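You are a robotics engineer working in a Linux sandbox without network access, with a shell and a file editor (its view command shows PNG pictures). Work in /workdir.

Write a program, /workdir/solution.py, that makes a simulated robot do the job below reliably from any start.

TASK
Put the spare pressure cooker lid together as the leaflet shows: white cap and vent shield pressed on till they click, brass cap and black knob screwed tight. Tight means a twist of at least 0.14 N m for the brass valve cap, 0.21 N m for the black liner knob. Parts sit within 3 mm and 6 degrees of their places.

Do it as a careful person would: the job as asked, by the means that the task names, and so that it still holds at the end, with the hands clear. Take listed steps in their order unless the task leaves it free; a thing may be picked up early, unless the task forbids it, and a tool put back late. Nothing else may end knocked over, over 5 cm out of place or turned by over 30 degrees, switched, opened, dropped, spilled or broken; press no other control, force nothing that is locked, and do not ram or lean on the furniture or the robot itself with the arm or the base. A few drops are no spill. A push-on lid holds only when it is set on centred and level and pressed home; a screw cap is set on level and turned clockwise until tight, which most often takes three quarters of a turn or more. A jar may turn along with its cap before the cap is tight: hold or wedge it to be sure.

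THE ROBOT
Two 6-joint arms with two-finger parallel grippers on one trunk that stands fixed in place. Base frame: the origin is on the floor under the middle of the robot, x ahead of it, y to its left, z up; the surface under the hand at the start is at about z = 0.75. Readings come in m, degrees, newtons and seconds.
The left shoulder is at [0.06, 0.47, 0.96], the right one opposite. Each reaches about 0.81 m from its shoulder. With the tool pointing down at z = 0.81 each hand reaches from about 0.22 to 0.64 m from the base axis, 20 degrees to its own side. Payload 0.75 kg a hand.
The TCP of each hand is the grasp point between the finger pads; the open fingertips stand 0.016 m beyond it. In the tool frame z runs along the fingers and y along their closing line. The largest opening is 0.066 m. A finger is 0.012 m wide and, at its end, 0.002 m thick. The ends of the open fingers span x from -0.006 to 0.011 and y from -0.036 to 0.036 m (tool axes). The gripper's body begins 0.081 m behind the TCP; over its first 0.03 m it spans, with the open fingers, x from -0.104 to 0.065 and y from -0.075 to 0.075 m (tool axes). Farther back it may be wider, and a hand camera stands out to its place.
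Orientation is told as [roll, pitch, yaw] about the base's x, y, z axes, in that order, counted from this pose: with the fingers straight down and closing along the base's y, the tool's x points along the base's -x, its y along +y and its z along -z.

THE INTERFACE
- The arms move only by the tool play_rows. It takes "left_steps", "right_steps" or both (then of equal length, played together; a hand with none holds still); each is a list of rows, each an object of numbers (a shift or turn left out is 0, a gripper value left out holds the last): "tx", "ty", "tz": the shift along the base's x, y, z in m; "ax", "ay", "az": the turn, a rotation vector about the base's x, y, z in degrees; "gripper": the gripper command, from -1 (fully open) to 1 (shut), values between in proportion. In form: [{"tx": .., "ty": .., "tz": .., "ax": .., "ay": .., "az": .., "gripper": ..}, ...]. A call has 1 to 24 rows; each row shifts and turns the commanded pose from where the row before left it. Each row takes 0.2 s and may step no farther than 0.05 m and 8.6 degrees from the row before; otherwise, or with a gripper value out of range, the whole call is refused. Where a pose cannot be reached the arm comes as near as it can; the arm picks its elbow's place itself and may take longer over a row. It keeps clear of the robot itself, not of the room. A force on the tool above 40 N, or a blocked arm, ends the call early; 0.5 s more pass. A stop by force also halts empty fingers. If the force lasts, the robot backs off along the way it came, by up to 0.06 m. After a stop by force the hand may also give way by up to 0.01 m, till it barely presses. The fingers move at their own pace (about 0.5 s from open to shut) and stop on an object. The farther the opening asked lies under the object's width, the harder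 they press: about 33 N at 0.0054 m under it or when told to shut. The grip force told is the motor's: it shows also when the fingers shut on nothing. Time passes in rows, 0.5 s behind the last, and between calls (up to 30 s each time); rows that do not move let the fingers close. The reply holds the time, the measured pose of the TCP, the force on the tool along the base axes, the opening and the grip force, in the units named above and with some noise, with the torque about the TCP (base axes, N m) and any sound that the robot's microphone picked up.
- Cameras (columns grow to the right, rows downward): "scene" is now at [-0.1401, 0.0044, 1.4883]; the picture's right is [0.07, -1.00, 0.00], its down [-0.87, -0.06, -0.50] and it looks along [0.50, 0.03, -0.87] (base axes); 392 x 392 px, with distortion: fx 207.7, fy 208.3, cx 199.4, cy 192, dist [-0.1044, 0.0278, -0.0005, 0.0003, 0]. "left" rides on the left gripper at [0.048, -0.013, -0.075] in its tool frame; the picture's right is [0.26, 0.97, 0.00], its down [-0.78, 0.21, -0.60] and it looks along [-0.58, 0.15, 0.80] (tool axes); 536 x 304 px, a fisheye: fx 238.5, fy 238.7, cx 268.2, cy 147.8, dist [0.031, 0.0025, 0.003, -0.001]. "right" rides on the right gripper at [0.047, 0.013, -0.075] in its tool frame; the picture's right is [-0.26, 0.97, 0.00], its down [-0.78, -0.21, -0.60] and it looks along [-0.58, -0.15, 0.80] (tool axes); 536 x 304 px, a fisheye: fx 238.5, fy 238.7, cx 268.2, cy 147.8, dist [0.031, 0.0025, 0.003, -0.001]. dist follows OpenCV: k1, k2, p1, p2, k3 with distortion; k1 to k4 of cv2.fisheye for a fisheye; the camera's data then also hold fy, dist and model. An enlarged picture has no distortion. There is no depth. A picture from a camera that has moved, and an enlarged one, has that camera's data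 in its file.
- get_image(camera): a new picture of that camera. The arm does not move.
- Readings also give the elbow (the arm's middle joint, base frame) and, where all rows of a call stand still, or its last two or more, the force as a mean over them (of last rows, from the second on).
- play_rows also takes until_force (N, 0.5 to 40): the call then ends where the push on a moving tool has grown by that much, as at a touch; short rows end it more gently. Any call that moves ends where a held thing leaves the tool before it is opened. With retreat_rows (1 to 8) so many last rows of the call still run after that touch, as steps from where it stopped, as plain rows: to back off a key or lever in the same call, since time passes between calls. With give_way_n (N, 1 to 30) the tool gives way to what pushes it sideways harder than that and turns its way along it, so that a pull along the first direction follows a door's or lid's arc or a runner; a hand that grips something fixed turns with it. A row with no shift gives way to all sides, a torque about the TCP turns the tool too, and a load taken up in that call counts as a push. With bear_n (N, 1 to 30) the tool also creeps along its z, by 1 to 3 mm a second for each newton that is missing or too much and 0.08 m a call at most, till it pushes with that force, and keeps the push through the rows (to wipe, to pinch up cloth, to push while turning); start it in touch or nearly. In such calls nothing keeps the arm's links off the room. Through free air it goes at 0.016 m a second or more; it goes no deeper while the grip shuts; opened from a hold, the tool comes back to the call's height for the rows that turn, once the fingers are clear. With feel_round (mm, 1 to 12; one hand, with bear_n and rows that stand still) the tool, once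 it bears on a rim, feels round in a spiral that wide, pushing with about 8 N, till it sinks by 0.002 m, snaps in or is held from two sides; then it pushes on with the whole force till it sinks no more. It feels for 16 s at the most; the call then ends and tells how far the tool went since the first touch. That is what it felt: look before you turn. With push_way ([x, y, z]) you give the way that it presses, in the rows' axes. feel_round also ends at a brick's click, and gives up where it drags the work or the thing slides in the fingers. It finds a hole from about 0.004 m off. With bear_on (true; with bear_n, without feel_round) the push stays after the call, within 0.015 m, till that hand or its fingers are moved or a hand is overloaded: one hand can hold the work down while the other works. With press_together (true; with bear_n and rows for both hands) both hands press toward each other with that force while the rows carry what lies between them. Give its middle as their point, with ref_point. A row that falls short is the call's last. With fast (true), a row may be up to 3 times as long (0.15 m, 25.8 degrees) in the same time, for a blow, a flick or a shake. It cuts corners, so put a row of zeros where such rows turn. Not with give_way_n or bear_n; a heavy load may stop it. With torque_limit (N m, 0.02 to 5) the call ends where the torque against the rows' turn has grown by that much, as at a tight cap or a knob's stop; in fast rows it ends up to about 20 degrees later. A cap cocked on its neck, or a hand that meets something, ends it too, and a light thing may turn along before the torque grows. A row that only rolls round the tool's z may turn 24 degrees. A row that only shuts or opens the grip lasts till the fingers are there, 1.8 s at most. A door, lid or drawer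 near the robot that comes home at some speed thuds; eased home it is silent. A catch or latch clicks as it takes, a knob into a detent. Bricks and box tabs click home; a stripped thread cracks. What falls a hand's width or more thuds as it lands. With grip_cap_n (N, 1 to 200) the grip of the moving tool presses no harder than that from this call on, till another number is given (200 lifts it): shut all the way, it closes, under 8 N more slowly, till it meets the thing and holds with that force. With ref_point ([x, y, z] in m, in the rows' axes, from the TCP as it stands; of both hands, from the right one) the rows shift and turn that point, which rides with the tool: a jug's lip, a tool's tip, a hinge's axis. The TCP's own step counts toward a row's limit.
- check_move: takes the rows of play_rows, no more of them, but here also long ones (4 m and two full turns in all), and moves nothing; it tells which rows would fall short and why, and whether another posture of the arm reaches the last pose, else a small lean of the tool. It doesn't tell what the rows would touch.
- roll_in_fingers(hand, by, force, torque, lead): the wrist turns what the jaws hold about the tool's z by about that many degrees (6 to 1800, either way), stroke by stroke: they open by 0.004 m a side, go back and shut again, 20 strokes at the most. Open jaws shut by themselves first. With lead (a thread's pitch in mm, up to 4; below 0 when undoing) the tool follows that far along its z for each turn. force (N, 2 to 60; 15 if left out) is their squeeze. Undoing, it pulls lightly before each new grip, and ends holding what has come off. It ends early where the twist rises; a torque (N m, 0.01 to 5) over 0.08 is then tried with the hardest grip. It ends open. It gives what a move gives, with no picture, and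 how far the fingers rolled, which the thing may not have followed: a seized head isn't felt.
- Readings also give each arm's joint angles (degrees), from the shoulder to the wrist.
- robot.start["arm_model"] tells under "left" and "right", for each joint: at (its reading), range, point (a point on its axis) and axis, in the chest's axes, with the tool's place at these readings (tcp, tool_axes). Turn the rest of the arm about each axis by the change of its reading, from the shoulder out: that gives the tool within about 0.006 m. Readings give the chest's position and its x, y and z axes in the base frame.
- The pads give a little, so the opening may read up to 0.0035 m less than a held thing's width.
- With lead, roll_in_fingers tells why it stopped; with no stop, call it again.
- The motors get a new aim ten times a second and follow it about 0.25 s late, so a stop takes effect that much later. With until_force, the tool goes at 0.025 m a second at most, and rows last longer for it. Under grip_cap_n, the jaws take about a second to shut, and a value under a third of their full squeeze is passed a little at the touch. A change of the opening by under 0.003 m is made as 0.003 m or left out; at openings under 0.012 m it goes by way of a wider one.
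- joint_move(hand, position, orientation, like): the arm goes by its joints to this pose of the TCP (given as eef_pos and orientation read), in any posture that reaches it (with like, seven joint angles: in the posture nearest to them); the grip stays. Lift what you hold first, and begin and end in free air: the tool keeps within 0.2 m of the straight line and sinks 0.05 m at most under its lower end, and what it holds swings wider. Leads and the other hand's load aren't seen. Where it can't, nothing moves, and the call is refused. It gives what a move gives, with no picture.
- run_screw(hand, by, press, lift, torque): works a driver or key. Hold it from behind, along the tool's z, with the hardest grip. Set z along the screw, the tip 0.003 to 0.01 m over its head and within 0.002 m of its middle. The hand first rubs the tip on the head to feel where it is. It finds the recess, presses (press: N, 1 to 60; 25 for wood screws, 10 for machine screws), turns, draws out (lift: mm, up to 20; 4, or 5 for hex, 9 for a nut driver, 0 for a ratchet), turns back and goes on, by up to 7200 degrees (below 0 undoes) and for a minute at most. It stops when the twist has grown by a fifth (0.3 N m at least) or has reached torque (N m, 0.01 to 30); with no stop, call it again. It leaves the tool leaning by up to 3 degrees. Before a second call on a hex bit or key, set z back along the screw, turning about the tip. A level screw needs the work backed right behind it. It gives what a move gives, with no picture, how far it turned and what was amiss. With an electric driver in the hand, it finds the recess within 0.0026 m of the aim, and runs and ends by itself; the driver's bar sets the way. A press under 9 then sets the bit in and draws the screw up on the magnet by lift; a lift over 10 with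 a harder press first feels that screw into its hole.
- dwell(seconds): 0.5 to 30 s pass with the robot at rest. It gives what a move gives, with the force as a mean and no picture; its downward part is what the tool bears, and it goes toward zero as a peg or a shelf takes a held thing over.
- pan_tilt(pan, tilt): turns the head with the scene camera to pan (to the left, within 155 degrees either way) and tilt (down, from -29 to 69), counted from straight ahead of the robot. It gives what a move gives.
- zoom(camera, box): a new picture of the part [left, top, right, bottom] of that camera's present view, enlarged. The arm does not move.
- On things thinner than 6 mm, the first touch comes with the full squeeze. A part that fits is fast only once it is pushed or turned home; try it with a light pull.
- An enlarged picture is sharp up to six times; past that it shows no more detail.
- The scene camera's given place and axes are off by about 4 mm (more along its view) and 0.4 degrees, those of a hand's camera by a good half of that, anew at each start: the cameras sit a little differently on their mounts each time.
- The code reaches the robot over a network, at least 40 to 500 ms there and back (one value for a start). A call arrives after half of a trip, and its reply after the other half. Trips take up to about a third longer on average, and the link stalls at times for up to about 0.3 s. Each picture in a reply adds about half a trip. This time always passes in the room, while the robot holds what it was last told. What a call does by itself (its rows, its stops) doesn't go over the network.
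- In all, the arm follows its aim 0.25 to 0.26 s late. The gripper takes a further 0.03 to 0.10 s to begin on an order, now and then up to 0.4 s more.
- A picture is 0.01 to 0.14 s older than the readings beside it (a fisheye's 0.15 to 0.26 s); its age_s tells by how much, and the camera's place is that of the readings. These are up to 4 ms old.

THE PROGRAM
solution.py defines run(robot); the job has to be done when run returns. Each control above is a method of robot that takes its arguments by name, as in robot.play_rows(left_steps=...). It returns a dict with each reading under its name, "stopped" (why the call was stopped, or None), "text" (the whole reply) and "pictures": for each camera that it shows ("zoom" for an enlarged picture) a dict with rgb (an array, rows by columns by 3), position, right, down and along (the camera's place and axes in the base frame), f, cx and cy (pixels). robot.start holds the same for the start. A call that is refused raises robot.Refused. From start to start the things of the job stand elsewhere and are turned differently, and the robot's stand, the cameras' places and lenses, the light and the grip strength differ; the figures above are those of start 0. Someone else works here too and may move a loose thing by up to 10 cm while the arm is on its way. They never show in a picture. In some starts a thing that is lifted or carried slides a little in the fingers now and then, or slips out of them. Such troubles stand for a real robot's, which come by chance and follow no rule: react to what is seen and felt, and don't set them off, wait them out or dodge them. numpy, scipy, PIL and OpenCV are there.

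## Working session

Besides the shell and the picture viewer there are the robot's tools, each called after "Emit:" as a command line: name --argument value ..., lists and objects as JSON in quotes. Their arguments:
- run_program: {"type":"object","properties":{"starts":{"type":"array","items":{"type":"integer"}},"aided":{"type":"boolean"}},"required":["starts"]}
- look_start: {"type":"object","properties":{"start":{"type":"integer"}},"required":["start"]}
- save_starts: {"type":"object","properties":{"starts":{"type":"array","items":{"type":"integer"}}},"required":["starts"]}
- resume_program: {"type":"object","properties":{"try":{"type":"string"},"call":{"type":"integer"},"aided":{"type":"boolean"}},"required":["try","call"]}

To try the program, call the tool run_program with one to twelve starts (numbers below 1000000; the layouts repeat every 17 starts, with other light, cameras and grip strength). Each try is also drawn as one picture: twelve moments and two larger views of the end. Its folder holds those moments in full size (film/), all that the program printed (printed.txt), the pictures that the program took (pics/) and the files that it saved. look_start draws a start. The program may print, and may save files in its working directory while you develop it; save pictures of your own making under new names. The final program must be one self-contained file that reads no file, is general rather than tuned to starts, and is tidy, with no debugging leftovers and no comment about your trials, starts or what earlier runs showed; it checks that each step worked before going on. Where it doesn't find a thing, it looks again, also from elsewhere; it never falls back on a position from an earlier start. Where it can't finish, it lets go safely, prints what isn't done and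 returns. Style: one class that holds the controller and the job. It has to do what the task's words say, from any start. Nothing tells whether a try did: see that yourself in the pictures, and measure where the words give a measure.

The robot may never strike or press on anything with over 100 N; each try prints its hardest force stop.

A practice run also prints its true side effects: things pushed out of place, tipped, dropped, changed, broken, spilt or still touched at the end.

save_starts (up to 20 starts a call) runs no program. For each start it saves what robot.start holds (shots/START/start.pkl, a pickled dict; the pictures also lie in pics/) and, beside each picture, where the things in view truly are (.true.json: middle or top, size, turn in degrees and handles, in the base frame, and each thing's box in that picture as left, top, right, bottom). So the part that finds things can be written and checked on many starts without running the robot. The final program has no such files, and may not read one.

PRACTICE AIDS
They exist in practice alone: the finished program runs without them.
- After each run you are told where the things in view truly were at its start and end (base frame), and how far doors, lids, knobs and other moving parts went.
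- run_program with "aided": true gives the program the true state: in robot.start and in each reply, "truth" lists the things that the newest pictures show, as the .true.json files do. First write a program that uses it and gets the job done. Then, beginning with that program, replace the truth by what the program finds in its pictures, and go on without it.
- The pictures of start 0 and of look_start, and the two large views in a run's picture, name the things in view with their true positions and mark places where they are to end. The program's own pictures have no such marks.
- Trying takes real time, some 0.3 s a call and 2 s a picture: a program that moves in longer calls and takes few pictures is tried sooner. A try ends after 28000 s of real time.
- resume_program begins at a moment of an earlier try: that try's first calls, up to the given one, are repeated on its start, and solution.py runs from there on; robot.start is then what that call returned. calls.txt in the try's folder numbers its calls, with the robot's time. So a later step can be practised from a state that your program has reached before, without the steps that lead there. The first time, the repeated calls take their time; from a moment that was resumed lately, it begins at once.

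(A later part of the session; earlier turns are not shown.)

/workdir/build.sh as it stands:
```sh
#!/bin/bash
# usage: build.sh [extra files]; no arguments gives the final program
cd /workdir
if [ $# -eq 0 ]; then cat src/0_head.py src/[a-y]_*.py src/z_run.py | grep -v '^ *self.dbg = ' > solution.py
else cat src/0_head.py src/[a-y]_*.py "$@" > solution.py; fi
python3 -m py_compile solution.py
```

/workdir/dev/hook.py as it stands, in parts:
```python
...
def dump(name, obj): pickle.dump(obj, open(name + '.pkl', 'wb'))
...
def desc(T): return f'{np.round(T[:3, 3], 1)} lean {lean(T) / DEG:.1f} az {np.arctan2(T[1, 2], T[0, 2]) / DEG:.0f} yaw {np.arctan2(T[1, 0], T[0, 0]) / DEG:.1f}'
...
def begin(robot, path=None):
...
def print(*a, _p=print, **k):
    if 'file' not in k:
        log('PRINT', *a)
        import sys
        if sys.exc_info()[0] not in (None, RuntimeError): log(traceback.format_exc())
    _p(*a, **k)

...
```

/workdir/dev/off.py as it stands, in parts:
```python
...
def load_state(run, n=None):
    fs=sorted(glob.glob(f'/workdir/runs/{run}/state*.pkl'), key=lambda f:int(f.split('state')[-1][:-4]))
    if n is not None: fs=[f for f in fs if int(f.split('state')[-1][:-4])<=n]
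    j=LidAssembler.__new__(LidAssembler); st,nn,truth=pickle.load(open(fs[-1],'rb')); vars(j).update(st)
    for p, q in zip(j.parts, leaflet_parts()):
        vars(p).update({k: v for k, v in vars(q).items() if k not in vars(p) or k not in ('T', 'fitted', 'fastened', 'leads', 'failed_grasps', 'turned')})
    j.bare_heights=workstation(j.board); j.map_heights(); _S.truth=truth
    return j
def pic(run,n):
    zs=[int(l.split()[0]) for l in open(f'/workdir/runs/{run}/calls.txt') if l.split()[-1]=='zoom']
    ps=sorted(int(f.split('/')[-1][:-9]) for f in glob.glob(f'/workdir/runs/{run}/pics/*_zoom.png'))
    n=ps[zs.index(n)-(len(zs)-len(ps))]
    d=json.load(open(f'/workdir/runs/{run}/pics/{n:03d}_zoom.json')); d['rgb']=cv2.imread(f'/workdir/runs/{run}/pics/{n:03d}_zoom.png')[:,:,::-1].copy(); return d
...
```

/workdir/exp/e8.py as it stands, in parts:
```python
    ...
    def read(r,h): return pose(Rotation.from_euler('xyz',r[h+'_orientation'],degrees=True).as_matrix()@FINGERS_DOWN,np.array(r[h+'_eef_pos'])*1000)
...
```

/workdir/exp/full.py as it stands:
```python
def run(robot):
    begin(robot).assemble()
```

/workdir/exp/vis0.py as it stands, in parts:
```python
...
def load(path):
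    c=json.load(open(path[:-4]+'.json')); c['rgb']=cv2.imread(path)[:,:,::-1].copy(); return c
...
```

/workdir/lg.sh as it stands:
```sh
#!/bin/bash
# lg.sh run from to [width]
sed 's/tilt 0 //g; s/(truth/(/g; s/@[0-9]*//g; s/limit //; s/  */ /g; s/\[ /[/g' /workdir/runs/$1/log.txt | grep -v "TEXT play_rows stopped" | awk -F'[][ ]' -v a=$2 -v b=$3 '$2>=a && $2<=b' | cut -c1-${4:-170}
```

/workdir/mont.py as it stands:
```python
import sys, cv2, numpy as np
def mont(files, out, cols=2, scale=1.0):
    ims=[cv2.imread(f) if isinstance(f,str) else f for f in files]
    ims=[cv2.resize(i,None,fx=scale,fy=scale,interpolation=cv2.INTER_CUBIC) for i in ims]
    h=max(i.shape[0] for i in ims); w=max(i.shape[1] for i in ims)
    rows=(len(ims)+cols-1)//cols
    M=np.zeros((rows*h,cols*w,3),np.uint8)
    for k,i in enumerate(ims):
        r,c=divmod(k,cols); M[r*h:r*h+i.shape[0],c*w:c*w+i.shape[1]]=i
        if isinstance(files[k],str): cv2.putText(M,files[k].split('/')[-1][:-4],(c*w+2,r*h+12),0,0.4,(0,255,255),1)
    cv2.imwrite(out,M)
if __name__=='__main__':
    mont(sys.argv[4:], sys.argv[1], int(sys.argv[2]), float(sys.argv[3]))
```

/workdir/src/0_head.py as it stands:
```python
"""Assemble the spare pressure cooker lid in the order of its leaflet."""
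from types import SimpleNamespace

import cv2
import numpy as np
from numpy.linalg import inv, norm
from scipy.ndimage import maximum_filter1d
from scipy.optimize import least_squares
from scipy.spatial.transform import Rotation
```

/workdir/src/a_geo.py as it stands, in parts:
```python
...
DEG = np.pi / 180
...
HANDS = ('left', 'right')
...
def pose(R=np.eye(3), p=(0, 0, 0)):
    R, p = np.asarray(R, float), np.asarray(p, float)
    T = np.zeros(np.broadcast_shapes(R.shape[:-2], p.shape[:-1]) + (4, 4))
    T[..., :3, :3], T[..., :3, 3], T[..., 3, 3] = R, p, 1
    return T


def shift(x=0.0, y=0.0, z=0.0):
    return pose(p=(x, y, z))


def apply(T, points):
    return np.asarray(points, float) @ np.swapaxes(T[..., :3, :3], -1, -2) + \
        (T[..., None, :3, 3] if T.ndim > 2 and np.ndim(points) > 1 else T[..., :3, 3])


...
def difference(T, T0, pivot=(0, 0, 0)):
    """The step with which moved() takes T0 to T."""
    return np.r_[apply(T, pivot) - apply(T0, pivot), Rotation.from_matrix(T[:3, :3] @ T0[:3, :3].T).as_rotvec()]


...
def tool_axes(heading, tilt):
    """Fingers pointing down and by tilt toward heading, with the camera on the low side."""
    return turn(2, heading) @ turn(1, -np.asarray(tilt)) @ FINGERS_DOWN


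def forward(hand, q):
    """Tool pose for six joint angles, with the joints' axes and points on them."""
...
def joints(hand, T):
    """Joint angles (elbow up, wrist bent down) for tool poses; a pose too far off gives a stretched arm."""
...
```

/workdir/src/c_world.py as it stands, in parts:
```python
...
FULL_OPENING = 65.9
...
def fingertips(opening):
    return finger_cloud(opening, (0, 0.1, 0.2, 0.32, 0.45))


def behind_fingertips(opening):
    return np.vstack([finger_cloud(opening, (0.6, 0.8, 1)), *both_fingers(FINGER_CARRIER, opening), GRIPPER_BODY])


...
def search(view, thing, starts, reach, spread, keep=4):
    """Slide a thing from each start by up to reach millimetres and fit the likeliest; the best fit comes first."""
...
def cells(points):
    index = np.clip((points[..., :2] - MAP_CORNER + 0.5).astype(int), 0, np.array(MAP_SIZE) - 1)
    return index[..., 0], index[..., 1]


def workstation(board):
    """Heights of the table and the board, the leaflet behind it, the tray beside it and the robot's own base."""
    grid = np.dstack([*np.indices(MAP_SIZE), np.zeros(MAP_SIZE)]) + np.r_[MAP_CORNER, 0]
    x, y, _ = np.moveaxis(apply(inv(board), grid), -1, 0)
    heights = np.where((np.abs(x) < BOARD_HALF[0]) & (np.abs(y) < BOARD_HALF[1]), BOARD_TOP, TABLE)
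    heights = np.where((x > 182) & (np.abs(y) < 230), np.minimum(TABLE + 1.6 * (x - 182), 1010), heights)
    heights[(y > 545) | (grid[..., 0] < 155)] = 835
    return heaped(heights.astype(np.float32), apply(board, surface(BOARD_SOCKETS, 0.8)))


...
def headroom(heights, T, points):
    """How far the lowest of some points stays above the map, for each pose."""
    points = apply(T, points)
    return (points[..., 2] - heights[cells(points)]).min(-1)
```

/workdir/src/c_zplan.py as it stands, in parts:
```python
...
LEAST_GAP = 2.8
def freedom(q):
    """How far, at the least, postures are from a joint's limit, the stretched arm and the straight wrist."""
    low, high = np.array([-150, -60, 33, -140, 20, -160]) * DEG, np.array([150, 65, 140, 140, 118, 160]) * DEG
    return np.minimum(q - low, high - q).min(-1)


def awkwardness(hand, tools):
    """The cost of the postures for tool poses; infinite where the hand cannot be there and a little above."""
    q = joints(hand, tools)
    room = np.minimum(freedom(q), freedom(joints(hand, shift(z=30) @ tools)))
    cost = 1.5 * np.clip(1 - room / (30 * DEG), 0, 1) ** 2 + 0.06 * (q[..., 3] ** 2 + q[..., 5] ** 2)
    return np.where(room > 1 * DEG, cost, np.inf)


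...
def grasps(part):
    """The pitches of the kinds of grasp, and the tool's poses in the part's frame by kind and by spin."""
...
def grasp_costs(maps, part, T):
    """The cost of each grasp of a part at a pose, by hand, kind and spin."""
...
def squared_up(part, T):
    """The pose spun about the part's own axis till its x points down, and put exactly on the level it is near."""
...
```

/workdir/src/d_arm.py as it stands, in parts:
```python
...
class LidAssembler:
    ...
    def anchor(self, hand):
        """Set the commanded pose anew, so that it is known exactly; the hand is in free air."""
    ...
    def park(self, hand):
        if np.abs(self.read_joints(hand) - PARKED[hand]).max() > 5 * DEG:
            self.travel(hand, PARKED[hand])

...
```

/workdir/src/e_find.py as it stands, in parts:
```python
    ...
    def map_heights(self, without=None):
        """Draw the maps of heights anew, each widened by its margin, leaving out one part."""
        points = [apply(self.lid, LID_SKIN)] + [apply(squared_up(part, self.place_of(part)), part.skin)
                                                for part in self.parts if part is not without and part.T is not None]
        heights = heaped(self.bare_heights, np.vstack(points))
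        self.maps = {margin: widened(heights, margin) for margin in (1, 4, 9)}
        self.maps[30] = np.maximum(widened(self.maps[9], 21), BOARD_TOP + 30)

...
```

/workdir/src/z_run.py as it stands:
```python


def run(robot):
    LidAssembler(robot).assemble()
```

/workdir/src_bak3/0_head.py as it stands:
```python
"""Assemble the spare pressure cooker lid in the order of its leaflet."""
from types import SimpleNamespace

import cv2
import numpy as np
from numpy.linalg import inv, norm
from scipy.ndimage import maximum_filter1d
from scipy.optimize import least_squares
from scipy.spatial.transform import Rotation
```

```bash
cd /workdir && ./lg.sh 031_start21 783 1000 200
```

```text
[783 1304s] lidfit 0.69 [-0.53 0.23 -0.29 -0.07 -0.14 0.57]
[783 1304s] SITS vent shield 0.3 score 0.79 col 1.00 [0.1 0.1 0.3 0.5 0.2 0. ] ( [564. 112. 811.] yaw -19.0 ) ( [532. 69. 797.] yaw -90.0 )
[783 1304s] FITTED vent shield real 1778
[785 1309s] inspect sealing ring True [566.9 381.1 772.8] lean 0.5 ( [573. 381. 772.] yaw -168.0 )
[785 1309s] PLAN sealing ring left last pitch 20 q pick [4. 43. 80. -17. 42. 45.] put [-35. 40. 78. 13. 45. -36.] [527.6 69.2 801.5] lean 0.5 az 89 yaw 22.7
[786 1310s] fingers 26.3 -> 26.2 F 0.1
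[790 1314s] loose 0.59 [0.37 -0.37 -0.43 -0.43 0.03 0.06]
[793 1317s] loose 0.59 [0.76 0.45 0.11 0.02 -0.07 0.01]
[794 1318s] settle 1x [-0.26 -0.34 -0.04 -0.22 0.19 0.4 ]
[797 1323s] settle 2x [0.17 0.09 0.29 -0.09 -0.11 -0.19]
[798 1324s] fingers 0.0 -> 10.2 F 26.5
[801 1326s] held 0.48 [-0.09 1.78 -3.91 0.76 2.6 1.66]
[801 1326s] PRINT sealing ring: the sealing ring sits badly in the fingers
[801 1326s] RECOVER
[809 1340s] held 0.53 [-6.5 0.76 -19.42 3.18 15.16 -1.05]
[813 1348s] held 0.59 [-1.65 0.42 5.39 -1. 0.67 1.25]
[817 1355s] held 0.67 [0.59 -0.26 1.84 -0.5 -0.62 -0.38]
[818 1357s] settle 0x [0.11 -0.32 -0.18 -0.11 0.08 -0.03]
[819 1359s] lower to 0.0 push 0 -> 1.1 [0.4 -0.8 1.1 -0.1 -0.1 0.2] F [-2.8 7.6 4.1] M [-0.21 0.01 -0.04]
[820 1360s] lower to -2.0 push 0 -> 0.5 [0.3 -1.3 0.5 -0. -0.4 -0.1] F [-2.2 5.3 5.7] M [0.04 0.31 -0.06]
[821 1362s] fingers 26.3 -> 25.8 F 0.0
[821 1362s] released ( [277. -121. 760.] yaw -170.0 )
[824 1369s] lidfit 0.74 [-0.09 0.12 -0.06 0.42 0.08 -0.13]
[824 1369s] SITS sealing ring inf score 0.29 col 0.00 [-0.1 -0.1 -1.6 0.2 0.7 -0. ] ( [277. -121. 760.] yaw -170.0 ) ( [532. 69. 797.] yaw -90.0 )
[826 1374s] lidfit 0.68 [1. 1.27 1.68 0.05 -0.71 -0.05]
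[826 1374s] SITS sealing ring inf score 0.31 col 0.00 [-0.1 -0.2 -1.8 0.1 0.2 0. ] ( [277. -121. 760.] yaw -170.0 ) ( [532. 69. 797.] yaw -90.0 )
[829 1381s] lidfit 0.66 [-3.11 -1.99 -1.21 -0.15 1.23 -0.37]
[829 1381s] SITS sealing ring inf score 0.31 col 0.02 [0.1 0. -1.4 0.4 -0.1 -0. ] ( [277. -121. 760.] yaw -170.0 ) ( [532. 69. 797.] yaw -90.0 )
[831 1386s] inspect sealing ring True [273.1 -121.1 760.4] lean 0.5 ( [277. -121. 760.] yaw -170.0 )
[831 1386s] PLAN sealing ring left last pitch 20 q pick [-68. 46. 77. 20. 46. -58.] put [-35. 40. 77. 12. 46. -35.] [525.4 68.6 801.9] lean 0.6 az 15 yaw 14.6
[832 1388s] fingers 26.3 -> 25.8 F 0.0
[836 1392s] loose 0.58 [0.84 -0.07 1.31 0.58 -0.11 -0.13]
[839 1394s] loose 0.58 [-0.56 0.26 0.82 0.2 0.2 -0.01]
[839 1394s] settle 0x [0.16 -1.26 -0.38 0. -0.04 0.05]
[840 1397s] settle 0x [0.13 -0.68 0.45 -0.3 -0.04 0.46]
[841 1398s] fingers 0.0 -> 9.5 F 27.5
[844 1400s] held 0.57 [-0.38 -1.02 2.25 -0.18 -1.98 -1.52]
[849 1408s] held 0.56 [-0.92 -0.26 -1.53 -0.26 1.6 -0.61]
[851 1408s] lidfit 0.71 [3.08 1.25 0.02 -0.12 -0.73 0.42]
[854 1413s] settle 2x [-0.13 -0.54 0.18 -0.08 -0.04 0.12]
[856 1413s] held 0.59 [-0.13 0.01 -0.35 -0.48 -0.31 0.08]
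[858 1413s] lidfit 0.70 [-0.12 0.09 -0.01 -0.01 -0.05 -0.05]
[866 1425s] settle 8x [-0.41 0.44 -0.19 0.2 0.21 -0.13]
[867 1426s] lower to 7.0 push 0 -> 7.3 [0.3 0.6 7.3 -0. -0.1 0.1] F [1.2 0.1 1.9] M [0.19 0.22 0.07]
[868 1427s] lower to 4.5 push 0 -> 4.5 [0.5 0.4 4.5 0.1 -0.1 0.1] F [-2.8 2.2 0.5] M [-0.16 -0.08 -0.02]
[869 1429s] lower to 2.0 push 0 -> 2.5 [-1.5 0. 2.5 0.1 0.2 -0.4] F [-4.2 3.3 0.9] M [0.1 -0.12 -0.03]
[870 1430s] lower to -0.5 push 0 -> 1.2 [-0.2 -0.7 1.2 -0.1 -0. -0. ] F [-6.9 5.9 2.6] M [-0.17 -0.16 -0.03]
[871 1432s] lower to -3.0 push 0 -> 0.9 [-0.2 -1.1 0.9 0.1 -0.3 -0.4] F [-0.2 0.6 4.6] M [0.11 0.29 0.02]
[872 1433s] lower to -5.5 push 0 -> 0.6 [-0.3 -1.6 0.6 0.2 -0.5 -0.7] F [-3.9 2.5 8.5] M [0.02 0.24 -0.12]
[873 1434s] fingers 26.3 -> 26.5 F 0.1
[873 1434s] released ( [531. 68. 808.] yaw -147.0 )
[876 1440s] lidfit 0.73 [-0.9 -0.66 -0.45 0.24 0.26 -0.03]
[876 1440s] SITS sealing ring 0.4 score 0.55 col 1.00 [-0.4 -0.2 0.4 -0.4 0.4 0. ] ( [531. 68. 808.] yaw -147.0 ) ( [532. 69. 797.] yaw -90.0 )
[876 1440s] FITTED sealing ring real 1974
[880 1451s] inspect liner plate True [629.6 -222.3 773.6] lean 0.4 ( [634. -225. 771.] yaw -103.0 )
[880 1451s] PLAN liner plate right stage pitch 30 q pick [29. 51. 68. -27. 39. 53.] put [76. 42. 89. -41. 45. 97.] [275. -0. 750.] lean 0.0 az 22 yaw 0.0
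[881 1454s] fingers 42.2 -> 42.5 F 0.1
[885 1459s] loose 0.75 [0.56 -1.64 0.31 -0.17 -0.18 -0.07]
[888 1461s] loose 0.70 [-0.25 -0.39 0.07 0.02 -0.02 0. ]
[889 1463s] settle 1x [-0.28 0.19 -0.85 -0.09 0.2 0.35]
[890 1465s] settle 0x [-0.16 -0.05 0.17 0.05 -0.1 0.07]
[891 1466s] fingers 0.0 -> 25.2 F 27.0
[894 1468s] held 0.71 [-0.25 -0.09 0.16 0.07 0.06 -0.11]
[896 1474s] TEXT play_rows right hand out of reach, approached as far as the arm can: row 3 (row 3: the arm would meet the robot's body; short by 0.015 m and 0.0 degrees)
[899 1475s] held 0.79 [0.06 -0.11 -0. 0.01 -0.18 0.13]
[900 1476s] TEXT play_rows right hand out of reach, approached as far as the arm can: row 1 (row 1: the arm would meet the robot's body; short by 0.005 m and 0.0 degrees)
[908 1487s] settle 8x [0.9 0.39 -19.53 0.07 -0.58 0.3 ]
[909 1489s] lower to 0.0 push 0 -> 22.1 [-1.3 -0.2 22.1 0.4 0.7 -1.2] F [0.3 1.9 0.9] M [-0.19 -0.1 0. ]
[910 1490s] lower to -2.0 push 0 -> 22.0 [-0.9 -0.4 22. 1.1 0.7 -2.5] F [-0.5 0.2 1.1] M [-0.05 0.06 -0.12]
[911 1491s] fingers 42.2 -> 42.2 F 0.1
[911 1491s] released ( [277. 0. 759.] yaw -92.0 )
[914 1497s] inspect liner plate True [274.4 -0.2 756.5] lean 0.9 ( [277. 0. 759.] yaw -92.0 )
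[914 1497s] PLAN liner plate left last pitch 25 q pick [-74. 41. 89. 35. 43. -89.] put [-46. 48. 62. 19. 51. -48.] [527.5 69.3 806.4] lean 0.1 az 35 yaw -0.0
[915 1498s] fingers 42.2 -> 42.5 F 0.1
[922 1517s] loose 0.75 [-0.29 0.34 3.62 0.16 0.43 0.28]
[925 1519s] loose 0.75 [-0.04 -0.09 -0.01 0.01 0. 0.08]
[925 1519s] settle 0x [1.01 0.22 -1.75 -0.15 -0.2 0.34]
[926 1521s] TEXT play_rows left hand out of reach, approached as far as the arm can: row 3 (row 3: the arm would meet the robot's body; short by 0.003 m and 0.0 degrees)
[928 1523s] TEXT play_rows left hand out of reach, approached as far as the arm can: row 1 (row 1: the arm would meet the robot's body; short by 0.004 m and 0.0 degrees)
[934 1531s] settle 8x [-0.06 0.26 -7.66 -0.09 -0.33 0.39]
[934 1531s] PRINT liner plate: the fingers do not get round the liner plate
[934 1531s] RECOVER
[941 1544s] lidfit 0.63 [-0.11 -0.03 0.48 -0.35 0.43 -0.14]
[941 1544s] SITS liner plate inf score 0.24 col 1.00 [-0.2 -0. 4.3 -0.3 0.1 -0.5] ( [277. 0. 759.] yaw -92.0 ) ( [532. 69. 797.] yaw -90.0 )
[943 1549s] lidfit 0.59 [1.69 1.19 0.83 0.16 -1.04 0.12]
[943 1549s] SITS liner plate inf score 0.23 col 1.00 [-0. 0.1 2. -0.2 1.3 1.5] ( [277. 0. 759.] yaw -92.0 ) ( [532. 69. 797.] yaw -90.0 )
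[946 1556s] lidfit 0.60 [-3.43 -2.17 -0.44 0.05 1.16 -0.37]
[946 1556s] SITS liner plate inf score 0.19 col 1.00 [-0.1 0.1 3. 0.6 -0.1 -0.4] ( [277. 0. 759.] yaw -92.0 ) ( [532. 69. 797.] yaw -90.0 )
[948 1561s] inspect liner plate True [271.1 -1.1 759.3] lean 0.4 ( [277. 0. 759.] yaw -92.0 )
[948 1561s] PLAN liner plate left last pitch 10 q pick [-67. 41. 84. 6. 46. -31.] put [-41. 58. 40. -0. 72. -3.] [525.7 68.3 807.3] lean 0.7 az 17 yaw -0.4
[949 1565s] fingers 42.2 -> 42.5 F 0.2
[953 1570s] loose 0.73 [2.3 0.6 0.25 -0.09 -0.56 0.22]
[956 1572s] loose 0.73 [-0.03 -0.14 -0. 0.06 0.01 0.1 ]
[957 1574s] settle 1x [0.69 -0.54 0.46 0.04 -0.08 0.45]
[959 1577s] settle 1x [-0.56 0.24 0.79 0.03 0.09 -0.36]
[960 1578s] fingers 0.0 -> 25.2 F 26.9
[963 1580s] held 0.73 [0.48 0.03 0.3 0.05 -0.13 0.23]
[967 1587s] held 0.74 [-0.01 -0.01 0.06 0.02 0.02 -0. ]
[969 1587s] lidfit 0.83 [2.18 1.04 -0.58 -0.06 -0.22 0.19]
[972 1593s] settle 2x [0.3 0.12 0.83 -0.11 -0.01 0.12]
[974 1593s] held 0.77 [0.02 -0.01 -0.03 -0.01 0.02 -0.02]
[976 1593s] lidfit 0.76 [-0.19 -0.23 -0.02 -0.24 -0.47 0.14]
[983 1604s] settle 7x [0.14 -0.23 -0.12 0.13 0.13 0.18]
[984 1605s] lower to 26.0 push 0 -> 24.2 [-0.5 0.9 24.2 -0.1 0.2 -0.2] F [-10. 8.2 0. ] M [0.01 -0.12 -0.04]
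[985 1606s] lower to 23.5 push 0 -> 21.5 [-0.4 0.4 21.5 -0. 0.3 0.2] F [0.7 -1.2 0.8] M [0.09 0.2 -0.05]
[986 1608s] lower to 21.0 push 0 -> 19.9 [-0.3 0.1 19.9 -0. 0.2 0.1] F [3.3 -2.6 0.4] M [0.1 0.23 -0.01]
[987 1609s] lower to 18.5 push 0 -> 15.8 [-0.6 0.7 15.8 0.3 0.4 -0.1] F [-13.8 11.9 -2.7] M [-0.04 -0.21 0.01]
[988 1610s] lower to 16.0 push 0 -> 16.3 [-0. 0. 16.3 0. 0.2 -0. ] F [18.2 -15.6 -2.7] M [0.19 0.15 -0.03]
[989 1612s] lower to 13.5 push 0 -> 13.8 [-0.5 0.5 13.8 0.2 0.3 -0.3] F [2.5 -2.8 -6.6] M [-0.15 -0.18 -0.01]
[990 1613s] lower to 11.0 push 0 -> 13.8 [-0.3 0.2 13.8 -0. 0.2 -0.3] F [-5.2 4.1 -4.6] M [-0.09 -0.19 -0.04]
[991 1615s] lower to 8.5 push 0 -> 6.4 [-0.4 0.2 6.4 0. 0.2 -0.1] F [4.9 -5.1 1. ] M [0.22 0.12 -0.04]
[992 1616s] lower to 6.0 push 0 -> 5.2 [-0.7 0.2 5.2 0. 0.2 -0.1] F [-5.6 4.8 -0.2] M [0.01 -0.15 -0.03]
[993 1617s] lower to 3.5 push 0 -> 1.4 [0.1 0.7 1.4 0.1 0.2 -0. ] F [4.6 -3.4 1. ] M [0.11 0.17 -0.02]
[994 1619s] lower to 1.0 push 0 -> -0.9 [0.2 0.2 -0.9 0.1 0.1 -0. ] F [7.3 -4.6 4.3] M [0.17 0.29 0.01]
[995 1620s] fingers 42.2 -> 42.2 F 0.0
[995 1620s] released ( [532. 68. 815.] yaw -91.0 )
[998 1626s] lidfit 0.60 [-0.71 -0.09 0.34 0.04 0.66 -0.21]
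[998 1626s] SITS liner plate -0.8 score 0.73 col 1.00 [0.3 -0.3 -0.8 0.4 -0.2 -0. ] ( [532. 68. 815.] yaw -91.0 ) ( [532. 69. 797.] yaw -90.0 )
[998 1626s] FITTED liner plate real 2205
[1000 1630s] inspect black knob True [408.4 -91.5 760.9] lean 0.1 ( [412. -92. 760.] yaw -157.0 )
[1000 1630s] PLAN black knob left last pitch 35 q pick [-63. 57. 60. 26. 33. -44.] put [-47. 42. 72. 32. 42. -59.] [527.2 69.3 832. ] lean 0.8 az 37 yaw 29.7
```

```bash
cd /workdir && ls runs/031_start7/film | head -20; ls runs/031_start7/v05[0-9][0-9]*; sed -n '555,570p' runs/031_start7/calls.txt; python3 mont.py tmp/m.jpg 2 1.0 start0/pics/000_scene.png $(ls runs/031_start7/film/*.png | tail -4 | head -3)
```

```text
00_0s.png
01_53s.png
02_103s.png
03_155s.png
04_231s.png
05_321s.png
06_494s.png
07_679s.png
08_885s.png
09_1037s.png
10_1214s.png
11_1353s.png
runs/031_start7/v0504_held.jpg
runs/031_start7/v0509_held.jpg
runs/031_start7/v0517_held.jpg
runs/031_start7/v0521_held.jpg
runs/031_start7/v0531_lid.jpg
runs/031_start7/v0531_sits.jpg
runs/031_start7/v0533_lid.jpg
runs/031_start7/v0533_sits.jpg
runs/031_start7/v0536_lid.jpg
runs/031_start7/v0536_sits.jpg
runs/031_start7/v0543_insp.jpg
runs/031_start7/v0548_loose.jpg
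runs/031_start7/v0551_loose.jpg
runs/031_start7/v0560_held.jpg
runs/031_start7/v0565_held.jpg
runs/031_start7/v0569_held.jpg
runs/031_start7/v0576_held.jpg
runs/031_start7/v0593_lid.jpg
runs/031_start7/v0593_sits.jpg
runs/031_start7/v0595_lid.jpg
runs/031_start7/v0595_sits.jpg
runs/031_start7/v0598_lid.jpg
runs/031_start7/v0598_sits.jpg
555 1051.6 s play_rows
556 1053.1 s play_rows
557 1054.1 s play_rows
558 1056.1 s play_rows
559 1056.2 s zoom
560 1056.4 s zoom
561 1063.8 s play_rows
562 1065.6 s play_rows
563 1066.5 s joint_move
564 1066.6 s zoom
565 1066.8 s zoom
566 1073.8 s play_rows
567 1074.7 s joint_move
568 1074.8 s zoom
569 1075.0 s zoom
570 1077.8 s joint_move
```

View /workdir/tmp/m.jpg

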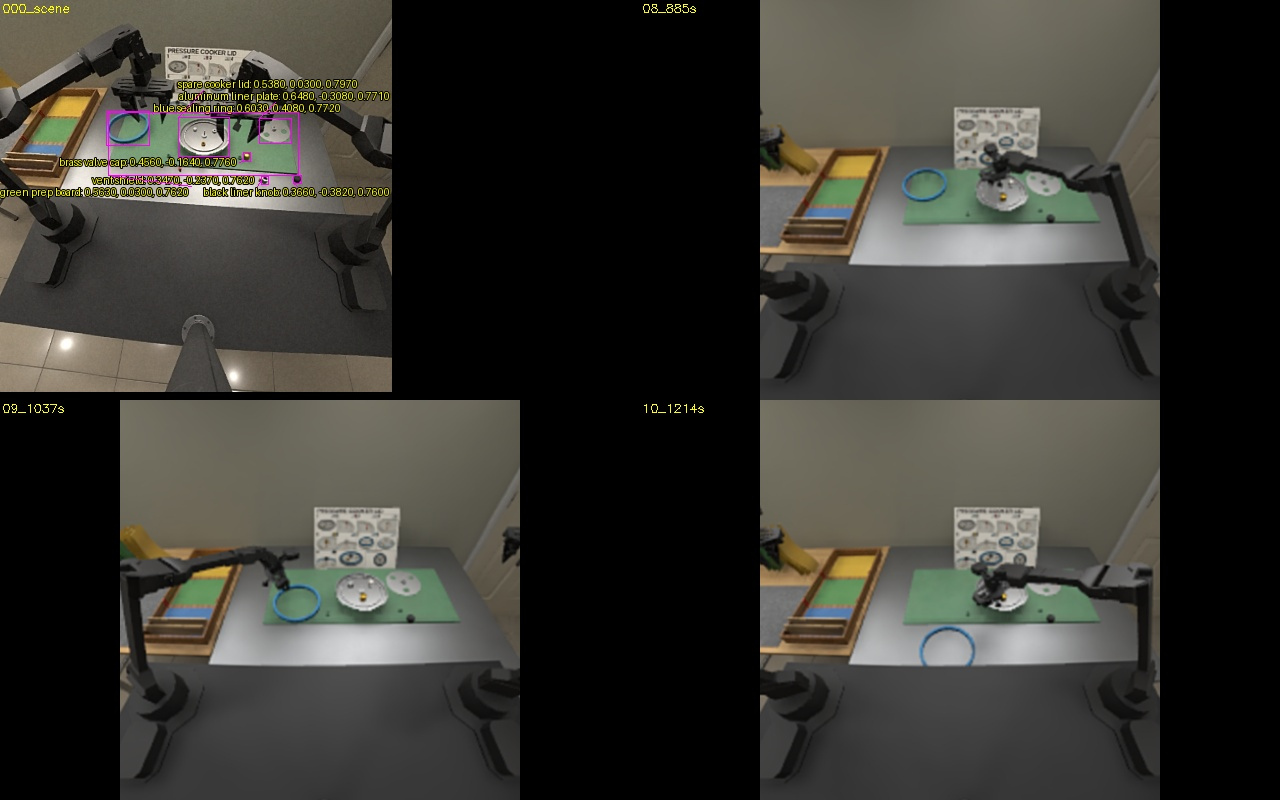

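```bash
cd /workdir && cat > exp/e20.py <<'EOF'
def run(robot):
    j = begin(robot); rng = np.random.default_rng(int(robot.start['left_eef_pos'][0]*1e4)); out = []
    for hand in HANDS: j.anchor(hand); j.park(hand)
    for hand in HANDS:
        T0 = forward(hand, j.arms[hand].aim)[0]; n = 0
        while n < 130:
            T = pose(tool_axes(rng.uniform(-np.pi, np.pi), rng.uniform(-55, 55) * DEG), (rng.uniform(170, 340), rng.uniform(-450, 450), rng.uniform(755, 830)))
            if freedom(joints(hand, T)) < 3 * DEG: continue
            n += 1
            H = shift(z=130) @ T
            rows = [dict(zip(('tx', 'ty', 'tz', 'ax', 'ay', 'az'), map(float, np.r_[s[:3] / 1000, s[3:] / DEG]))) for s in (difference(H, T0), difference(T, H))]
            try: txt = robot.check_move(**{hand + '_steps': rows})['text']
            except Exception as e: txt = 'REFUSED ' + str(e)
            out.append((hand, T, txt))
    dump('checks', out)
    for o in out[:6]: print(o[2][:400])
EOF
./build.sh dev/hook.py exp/e20.py
python3 - <<'EOF'
import json,cv2,numpy as np,glob
for s in sorted(glob.glob('/workdir/shots/*/pics/000_scene.json'))[:8]:
    d=json.load(open(s)); im=cv2.imread(s[:-5]+'.png').astype(float).mean(2)
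    K=np.array([[d['f'],0,d['cx']],[0,d['fy'],d['cy']],[0,0,1]]); R=np.array([d['right'],d['down'],d['along']]).T; p=np.array(d['position'])*1000
    out=[]
    for u in (150,200,250):
        col=im[170:260,u]; v=170+np.argmin(np.diff(col))+.5
        xy=cv2.undistortPoints(np.array([[[u,v]]],float),K,np.array(d['dist']))[0,0]; w=R@np.r_[xy,1]
        out.append([(p+w*(H-p[2])/w[2])[0].round() for H in (833,810)])
    print(s.split('/')[3],out)
EOF
```

```text
0 [[np.float64(188.0), np.float64(200.0)], [np.float64(185.0), np.float64(196.0)], [np.float64(184.0), np.float64(196.0)]]
1 [[np.float64(181.0), np.float64(191.0)], [np.float64(416.0), np.float64(435.0)], [np.float64(178.0), np.float64(189.0)]]
10 [[np.float64(180.0), np.float64(190.0)], [np.float64(181.0), np.float64(191.0)], [np.float64(182.0), np.float64(193.0)]]
11 [[np.float64(339.0), np.float64(355.0)], [np.float64(402.0), np.float64(420.0)], [np.float64(472.0), np.float64(492.0)]]
12 [[np.float64(351.0), np.float64(367.0)], [np.float64(414.0), np.float64(433.0)], [np.float64(355.0), np.float64(371.0)]]
13 [[np.float64(183.0), np.float64(193.0)], [np.float64(404.0), np.float64(422.0)], [np.float64(467.0), np.float64(487.0)]]
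14 [[np.float64(359.0), np.float64(375.0)], [np.float64(428.0), np.float64(447.0)], [np.float64(184.0), np.float64(195.0)]]
15 [[np.float64(177.0), np.float64(188.0)], [np.float64(403.0), np.float64(422.0)], [np.float64(177.0), np.float64(188.0)]]
```

Emit:
run_program --starts '[7,21]' --aided true

```text
start 7: the program ran to its end; ended at 50 s after 266 calls; force stops 0; side effects: none; picture: runs/032_start7/film.png
truly, at the start (base frame, m): red float middle [0.479, 0.032, 0.774], turned -16.0 degrees; safety valve plunger middle [0.515, -0.011, 0.775], turned 35.0 degrees; blue sealing ring middle [0.611, 0.181, 0.772], turned 12.0 degrees; aluminum liner plate middle [0.628, -0.392, 0.771], turned -90.0 degrees; white float cap middle [0.345, -0.117, 0.76], turned -115.0 degrees; brass valve cap middle [0.4, -0.506, 0.776], turned 86.0 degrees; vent shield middle [0.353, -0.229, 0.762], turned -165.0 degrees; black liner knob middle [0.406, -0.366, 0.772], turned 168.0 degrees; spare cooker lid middle [0.538, -0.17, 0.797], turned -90.0 degrees; green prep board middle [0.563, -0.17, 0.762], turned -90.0 degrees
truly, at the end (base frame, m): red float middle [0.479, 0.032, 0.774], turned -16.0 degrees; safety valve plunger middle [0.515, -0.011, 0.775], turned 35.0 degrees; blue sealing ring middle [0.611, 0.181, 0.772], turned 12.0 degrees; aluminum liner plate middle [0.628, -0.392, 0.771], turned -90.0 degrees; white float cap middle [0.345, -0.117, 0.76], turned -115.0 degrees; brass valve cap middle [0.4, -0.506, 0.776], turned 86.0 degrees; vent shield middle [0.353, -0.229, 0.762], turned -165.0 degrees; black liner knob middle [0.406, -0.366, 0.772], turned 168.0 degrees; tray divider middle [0.373, 0.591, 0.788], turned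 -90.0 degrees; tray divider middle [0.338, 0.591, 0.788], turned -90.0 degrees; linen tray middle [0.583, 0.591, 0.775], turned -90.0 degrees
every row is in reach
every row is in reach
every row is in reach
every row is in reach
every row is in reach
left hand would fall short: row 2 (row 2: the arm would meet the robot's body; short by 0.062 m and 0.0 degrees; no clear posture reaches the last pose from here; it does with the tool turned by [3.0, 12.0, -9.0] degrees about the base axes)

start 21: the program ran to its end; ended at 32 s after 266 calls; force stops 0; side effects: none; picture: runs/032_start21/film.png
truly, at the start (base frame, m): red float middle [0.411, 0.046, 0.762], turned 73.0 degrees; safety valve plunger middle [0.413, -0.203, 0.763], turned 166.0 degrees; blue sealing ring middle [0.573, 0.381, 0.772], turned -168.0 degrees; aluminum liner plate middle [0.634, -0.225, 0.771], turned -103.0 degrees; white float cap middle [0.412, 0.142, 0.757], turned 62.0 degrees; brass valve cap middle [0.452, -0.33, 0.776], turned 103.0 degrees; vent shield middle [0.449, -0.239, 0.774], turned -102.0 degrees; black liner knob middle [0.412, -0.092, 0.76], turned -157.0 degrees; spare cooker lid middle [0.588, 0.08, 0.797], turned -90.0 degrees; green prep board middle [0.613, 0.08, 0.762], turned -90.0 degrees
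truly, at the end (base frame, m): red float middle [0.411, 0.046, 0.762], turned 73.0 degrees; safety valve plunger middle [0.413, -0.203, 0.763], turned 166.0 degrees; blue sealing ring middle [0.573, 0.381, 0.772], turned -168.0 degrees; aluminum liner plate middle [0.634, -0.225, 0.771], turned -103.0 degrees; white float cap middle [0.412, 0.142, 0.757], turned 62.0 degrees; brass valve cap middle [0.452, -0.33, 0.776], turned 103.0 degrees; vent shield middle [0.449, -0.239, 0.774], turned -102.0 degrees; black liner knob middle [0.412, -0.092, 0.76], turned -157.0 degrees; tray divider middle [0.388, 0.841, 0.788], turned -90.0 degrees; tray divider middle [0.423, 0.841, 0.788], turned -90.0 degrees
every row is in reach
every row is in reach
left hand would fall short: row 1, 2 (row 1: joint 6 at its end (1 is at the shoulder); short by 0.3 m and 60.0 degrees; no clear posture reaches the last pose from here)
every row is in reach
every row is in reach
left hand would fall short: row 2 (row 2: the arm would meet the robot's body; short by 0.039 m and 0.0 degrees; no clear posture reaches the last pose from here)
```

```bash
cd /workdir && cat > tmp/chk.py <<'EOF'
exec(open('/workdir/dev/off.py').read())
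import re
D=sum([pickle.load(open(f'runs/032_start{s}/checks.pkl','rb')) for s in (7,21)],[])
rows=[]
for h,T,t in D:
    if 'row 1' in t: continue
    hit='robot\'s body' in t
    if not hit and 'every row' not in t: print('other',t[:150]); continue
    short=float(re.search(r'short by ([0-9.]+)',t).group(1))*1000 if hit else 0
    rows.append((h,T,hit,short))
print(len(rows),sum(r[2] for r in rows))
Ts=np.array([r[1] for r in rows]); hit=np.array([r[2] for r in rows])
cloud=np.vstack([fingertips(FULL_OPENING),behind_fingertips(FULL_OPENING)])
P=apply(Ts,cloud)
for H in (810,820,835,850,865,880):
  best=[]
  for xe in range(160,260,5):
    pred=((P[...,0]<xe)&(P[...,2]<H)).any(1)
    best.append((xe,int((hit&~pred).sum()),int((~hit&pred).sum())))
  print(H,[b for b in best if b[1]<12 and b[2]<90][:9])
EOF
python3 tmp/chk.py
```

```text
432 149
810 [(195, 11, 28), (200, 6, 43), (205, 6, 51), (210, 5, 60), (215, 5, 70), (220, 5, 81)]
820 [(185, 5, 13), (190, 4, 26), (195, 2, 39), (200, 1, 50), (205, 1, 61), (210, 0, 71), (215, 0, 79)]
835 [(175, 9, 9), (180, 0, 14), (185, 0, 30), (190, 0, 46), (195, 0, 59), (200, 0, 71), (205, 0, 81), (210, 0, 89)]
850 [(170, 8, 15), (175, 2, 20), (180, 0, 26), (185, 0, 44), (190, 0, 60), (195, 0, 71), (200, 0, 85)]
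865 [(170, 5, 26), (175, 2, 32), (180, 0, 40), (185, 0, 59), (190, 0, 71), (195, 0, 83)]
880 [(165, 8, 31), (170, 4, 39), (175, 1, 48), (180, 0, 55), (185, 0, 75), (190, 0, 85)]
```

```bash
cd /workdir && grep -l "out of reach" runs/0[23]*/log.txt | xargs grep -c "out of reach"; sed -i 's/(grid\[\.\.\., 0\] < 155)/(grid[..., 0] < 184)/' src/c_world.py && ./build.sh dev/hook.py exp/full.py && cat > tmp/t16.py <<'EOF'
exec(open('/workdir/dev/off.py').read())
j=load_state('031_start16',120); p=j.parts[1]
print(desc(p.T), desc(j.board), desc(j.lid))
for q in j.parts: print(q.name, None if q.T is None else desc(q.T))
j.map_heights(without=p)
T=squared_up(p,p.T); print(desc(T))
c=grasp_costs(j.maps,p,T); print(np.isfinite(c).sum((1,2)), c.min((1,2)))
pitch,holds=grasps(p)
tools=T@holds
for h in HANDS:
    a=awkwardness(h,tools); print(h,np.isfinite(a).sum())
tips=headroom(j.maps[1],tools,fingertips(p.width+2*LEAST_GAP)); print((tips>0.5).sum(), tips.max())
rest=headroom(j.maps[9],tools,behind_fingertips(p.width+2*LEAST_GAP)); print((rest>3).sum())
print(j.maps[1][cells(T[:3,3]+np.array([[x,0,0] for x in range(-20,21,2)]))])
EOF
python3 tmp/t16.py; ./lg.sh 031_start16 0 124 220 | grep -v "settle\|lower" | head -30
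```

```text
4
[389.1 -15.5 749.1] lean 0.2 az 78 yaw 0.0 [565.8 -71.3 761.8] lean 0.0 az 51 yaw 0.9 [545.9 -67.1 796.6] lean 0.1 az -94 yaw -0.2
red float [ 577.5 -112.3  799.6] lean 0.3 az -136 yaw 37.1
white cap [389.1 -15.5 749.1] lean 0.2 az 78 yaw 0.0
plunger [ 393.9 -265.8  752.5] lean 1.7 az -66 yaw 0.0
brass cap [ 464.  -369.3  764.6] lean 0.2 az 113 yaw 0.0
vent shield [ 386.7 -314.9  765.3] lean 90.2 az 176 yaw -5.9
sealing ring [605.7 297.7 761.9] lean 0.1 az -21 yaw 0.1
liner plate [ 686.6 -383.4  761.8] lean 0.0 az -12 yaw -83.0
black knob [ 443.9 -494.2  761.1] lean 32.3 az -91 yaw -90.3
[389.1 -15.5 750. ] lean 0.2 az 78 yaw 0.0
[0 0] [inf inf]
left 524
right 679
0 0.10959243921399775
471
[750. 750. 750. 750. 750. 750. 750. 750. 750. 750. 750. 750. 750. 762. 762. 762. 762. 762. 762. 762. 762.]
[22 18s] leads [('red float', [(0.77, array([356., -45., 762.]))]), ('white cap', [(0.77, array([376., -9., 757.])), (0.56, array([514., -154., 772.]))]), ('plunger', [(0.63, array([381., -259., 763.]))]), ('brass cap', 
[47 90s] lid 0.46 [536.7 -82.7 780.3] lean 7.8 az 64 yaw 3.1
[60 124s] calib [545.7 -67.5 796. ] lean 0.0 az 0 yaw -0.1 ( [538. -70. 797.] yaw -90.0 ) [0.23 -0.4 0.26 0.4 -1.88 0.13 0.4 0.62 1.25] [-0.8 -0.35 -0.4 2.96 -2.03 2.51 0.45 0.49 0.5 ] {'scene': array([1.04, 1.01, 0.95])
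[64 138s] inspect black knob True [443.8 -499.9 770. ] lean 32.3 ( [435. -501. 767.] tilt 32 yaw 106.0 )
[67 146s] inspect brass cap True [464. -369.2 779.1] lean 0.2 ( [455. -372. 776.] yaw 113.0 )
[73 164s] inspect vent shield True [374.2 -314. 765.3] lean 90.2 ( [366. -317. 763.] tilt 90 yaw 86.0 )
[76 173s] inspect plunger True [394. -266.2 765.5] lean 1.7 ( [386. -269. 763.] yaw 148.0 )
[78 178s] inspect red float True [368.5 -50.2 761.3] lean 0.2 ( [360. -53. 762.] yaw 103.0 )
[80 183s] inspect white cap True [389.1 -15.4 756.6] lean 0.2 ( [381. -17. 757.] yaw 171.0 )
[80 183s] SURVEYED real 165
[82 187s] inspect red float True [368.1 -50.2 761.8] lean 0.2 ( [360. -53. 762.] yaw 103.0 )
[82 187s] PLAN red float right last pitch 25 q pick [62. 41. 88. -33. 44. 84.] put [34. 47. 64. 2. 44. -4.] [575.6 -113.6 799.3] lean 0.0 az 133 yaw 37.4
[83 188s] fingers 28.4 -> 28.0 F 0.0
[86 194s] loose 0.82 [0.41 -1.02 -0.19 0.09 -0.23 0.01]
[88 196s] loose 0.76 [0.61 0. 0.61 -0.02 -0.07 0. ]
[94 205s] fingers 0.0 -> 10.9 F 32.3
[96 207s] held 0.77 [-0.25 -0.08 0.47 -0.08 -0.15 0.03]
[100 214s] held 0.76 [0.05 -0.02 0.05 0.05 0.15 -0.02]
[101 214s] lidfit 0.70 [-0.1 0.48 0.8 0.08 0.07 -0.1 ]
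[104 217s] held 0.75 [-0.01 -0. 0.05 -0.02 0.06 0.01]
[105 217s] lidfit 0.68 [0.46 0.04 -0.28 0.03 -0.01 -0.01]
[118 235s] fingers 28.4 -> 28.0 F 0.0
[118 235s] released ( [568. -116. 811.] yaw 140.0 )
[120 238s] lidfit 0.69 [-0.11 -0.02 0.06 -0.01 -0.06 -0.02]
[120 238s] SITS red float -0.1 score 0.80 col 1.00 [0.4 0.3 -0.1 -0.5 0.5 -0. ] ( [568. -116. 811.] yaw 140.0 ) ( [538. -70. 797.] yaw -90.0 )
[120 238s] FITTED red float real 227
[122 242s] inspect white cap True [389.1 -15.3 756.9] lean 0.4 ( [381. -17. 757.] yaw 171.0 )
[122 242s] PLAN none white cap
[122 242s] PRINT white cap: no hand can bring the white cap to its place
[122 242s] RECOVER
```

```bash
cd /workdir && python3 mont.py tmp/m.jpg 2 0.6 runs/031_start7/v0560_held.jpg runs/031_start7/v0652_held.jpg runs/031_start21/v0801_held.jpg runs/031_start21/v0844_held.jpg runs/031_start2/v0530_held.jpg runs/031_start21/v0851_lid.jpg; cat > tmp/t.py <<'EOF'
exec(open('/workdir/dev/off.py').read())
for n in (800,801,843,844):
    p=pic('031_start21',n); print({k:v for k,v in p.items() if k!='rgb'}, p['rgb'].shape)
EOF
python3 tmp/t.py
```

```text
{'position': [0.5522, 0.4929, 0.857], 'right': [0.2575, 0.9615, -0.0963], 'down': [0.543, -0.0615, 0.8374], 'along': [0.7993, -0.2679, -0.538], 'f': 125.0, 'cx': 267.8, 'cy': 267.8, 'age_s': 0.21} (536, 536, 3)
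{'position': [0.5522, 0.4929, 0.8571], 'right': [0.2575, 0.9615, -0.0963], 'down': [0.5429, -0.0615, 0.8375], 'along': [0.7993, -0.2679, -0.5379], 'f': 125.0, 'cx': 267.8, 'cy': 267.8, 'age_s': 0.21} (536, 536, 3)
{'position': [0.2412, -0.0168, 0.8492], 'right': [0.1625, 0.9825, -0.0908], 'down': [0.5769, -0.02, 0.8166], 'along': [0.8005, -0.1851, -0.5701], 'f': 125.0, 'cx': 267.8, 'cy': 267.8, 'age_s': 0.212} (536, 536, 3)
{'position': [0.2412, -0.0169, 0.8493], 'right': [0.1624, 0.9826, -0.0908], 'down': [0.5768, -0.02, 0.8166], 'along': [0.8005, -0.185, -0.57], 'f': 125.0, 'cx': 267.8, 'cy': 267.8, 'age_s': 0.192} (536, 536, 3)
```

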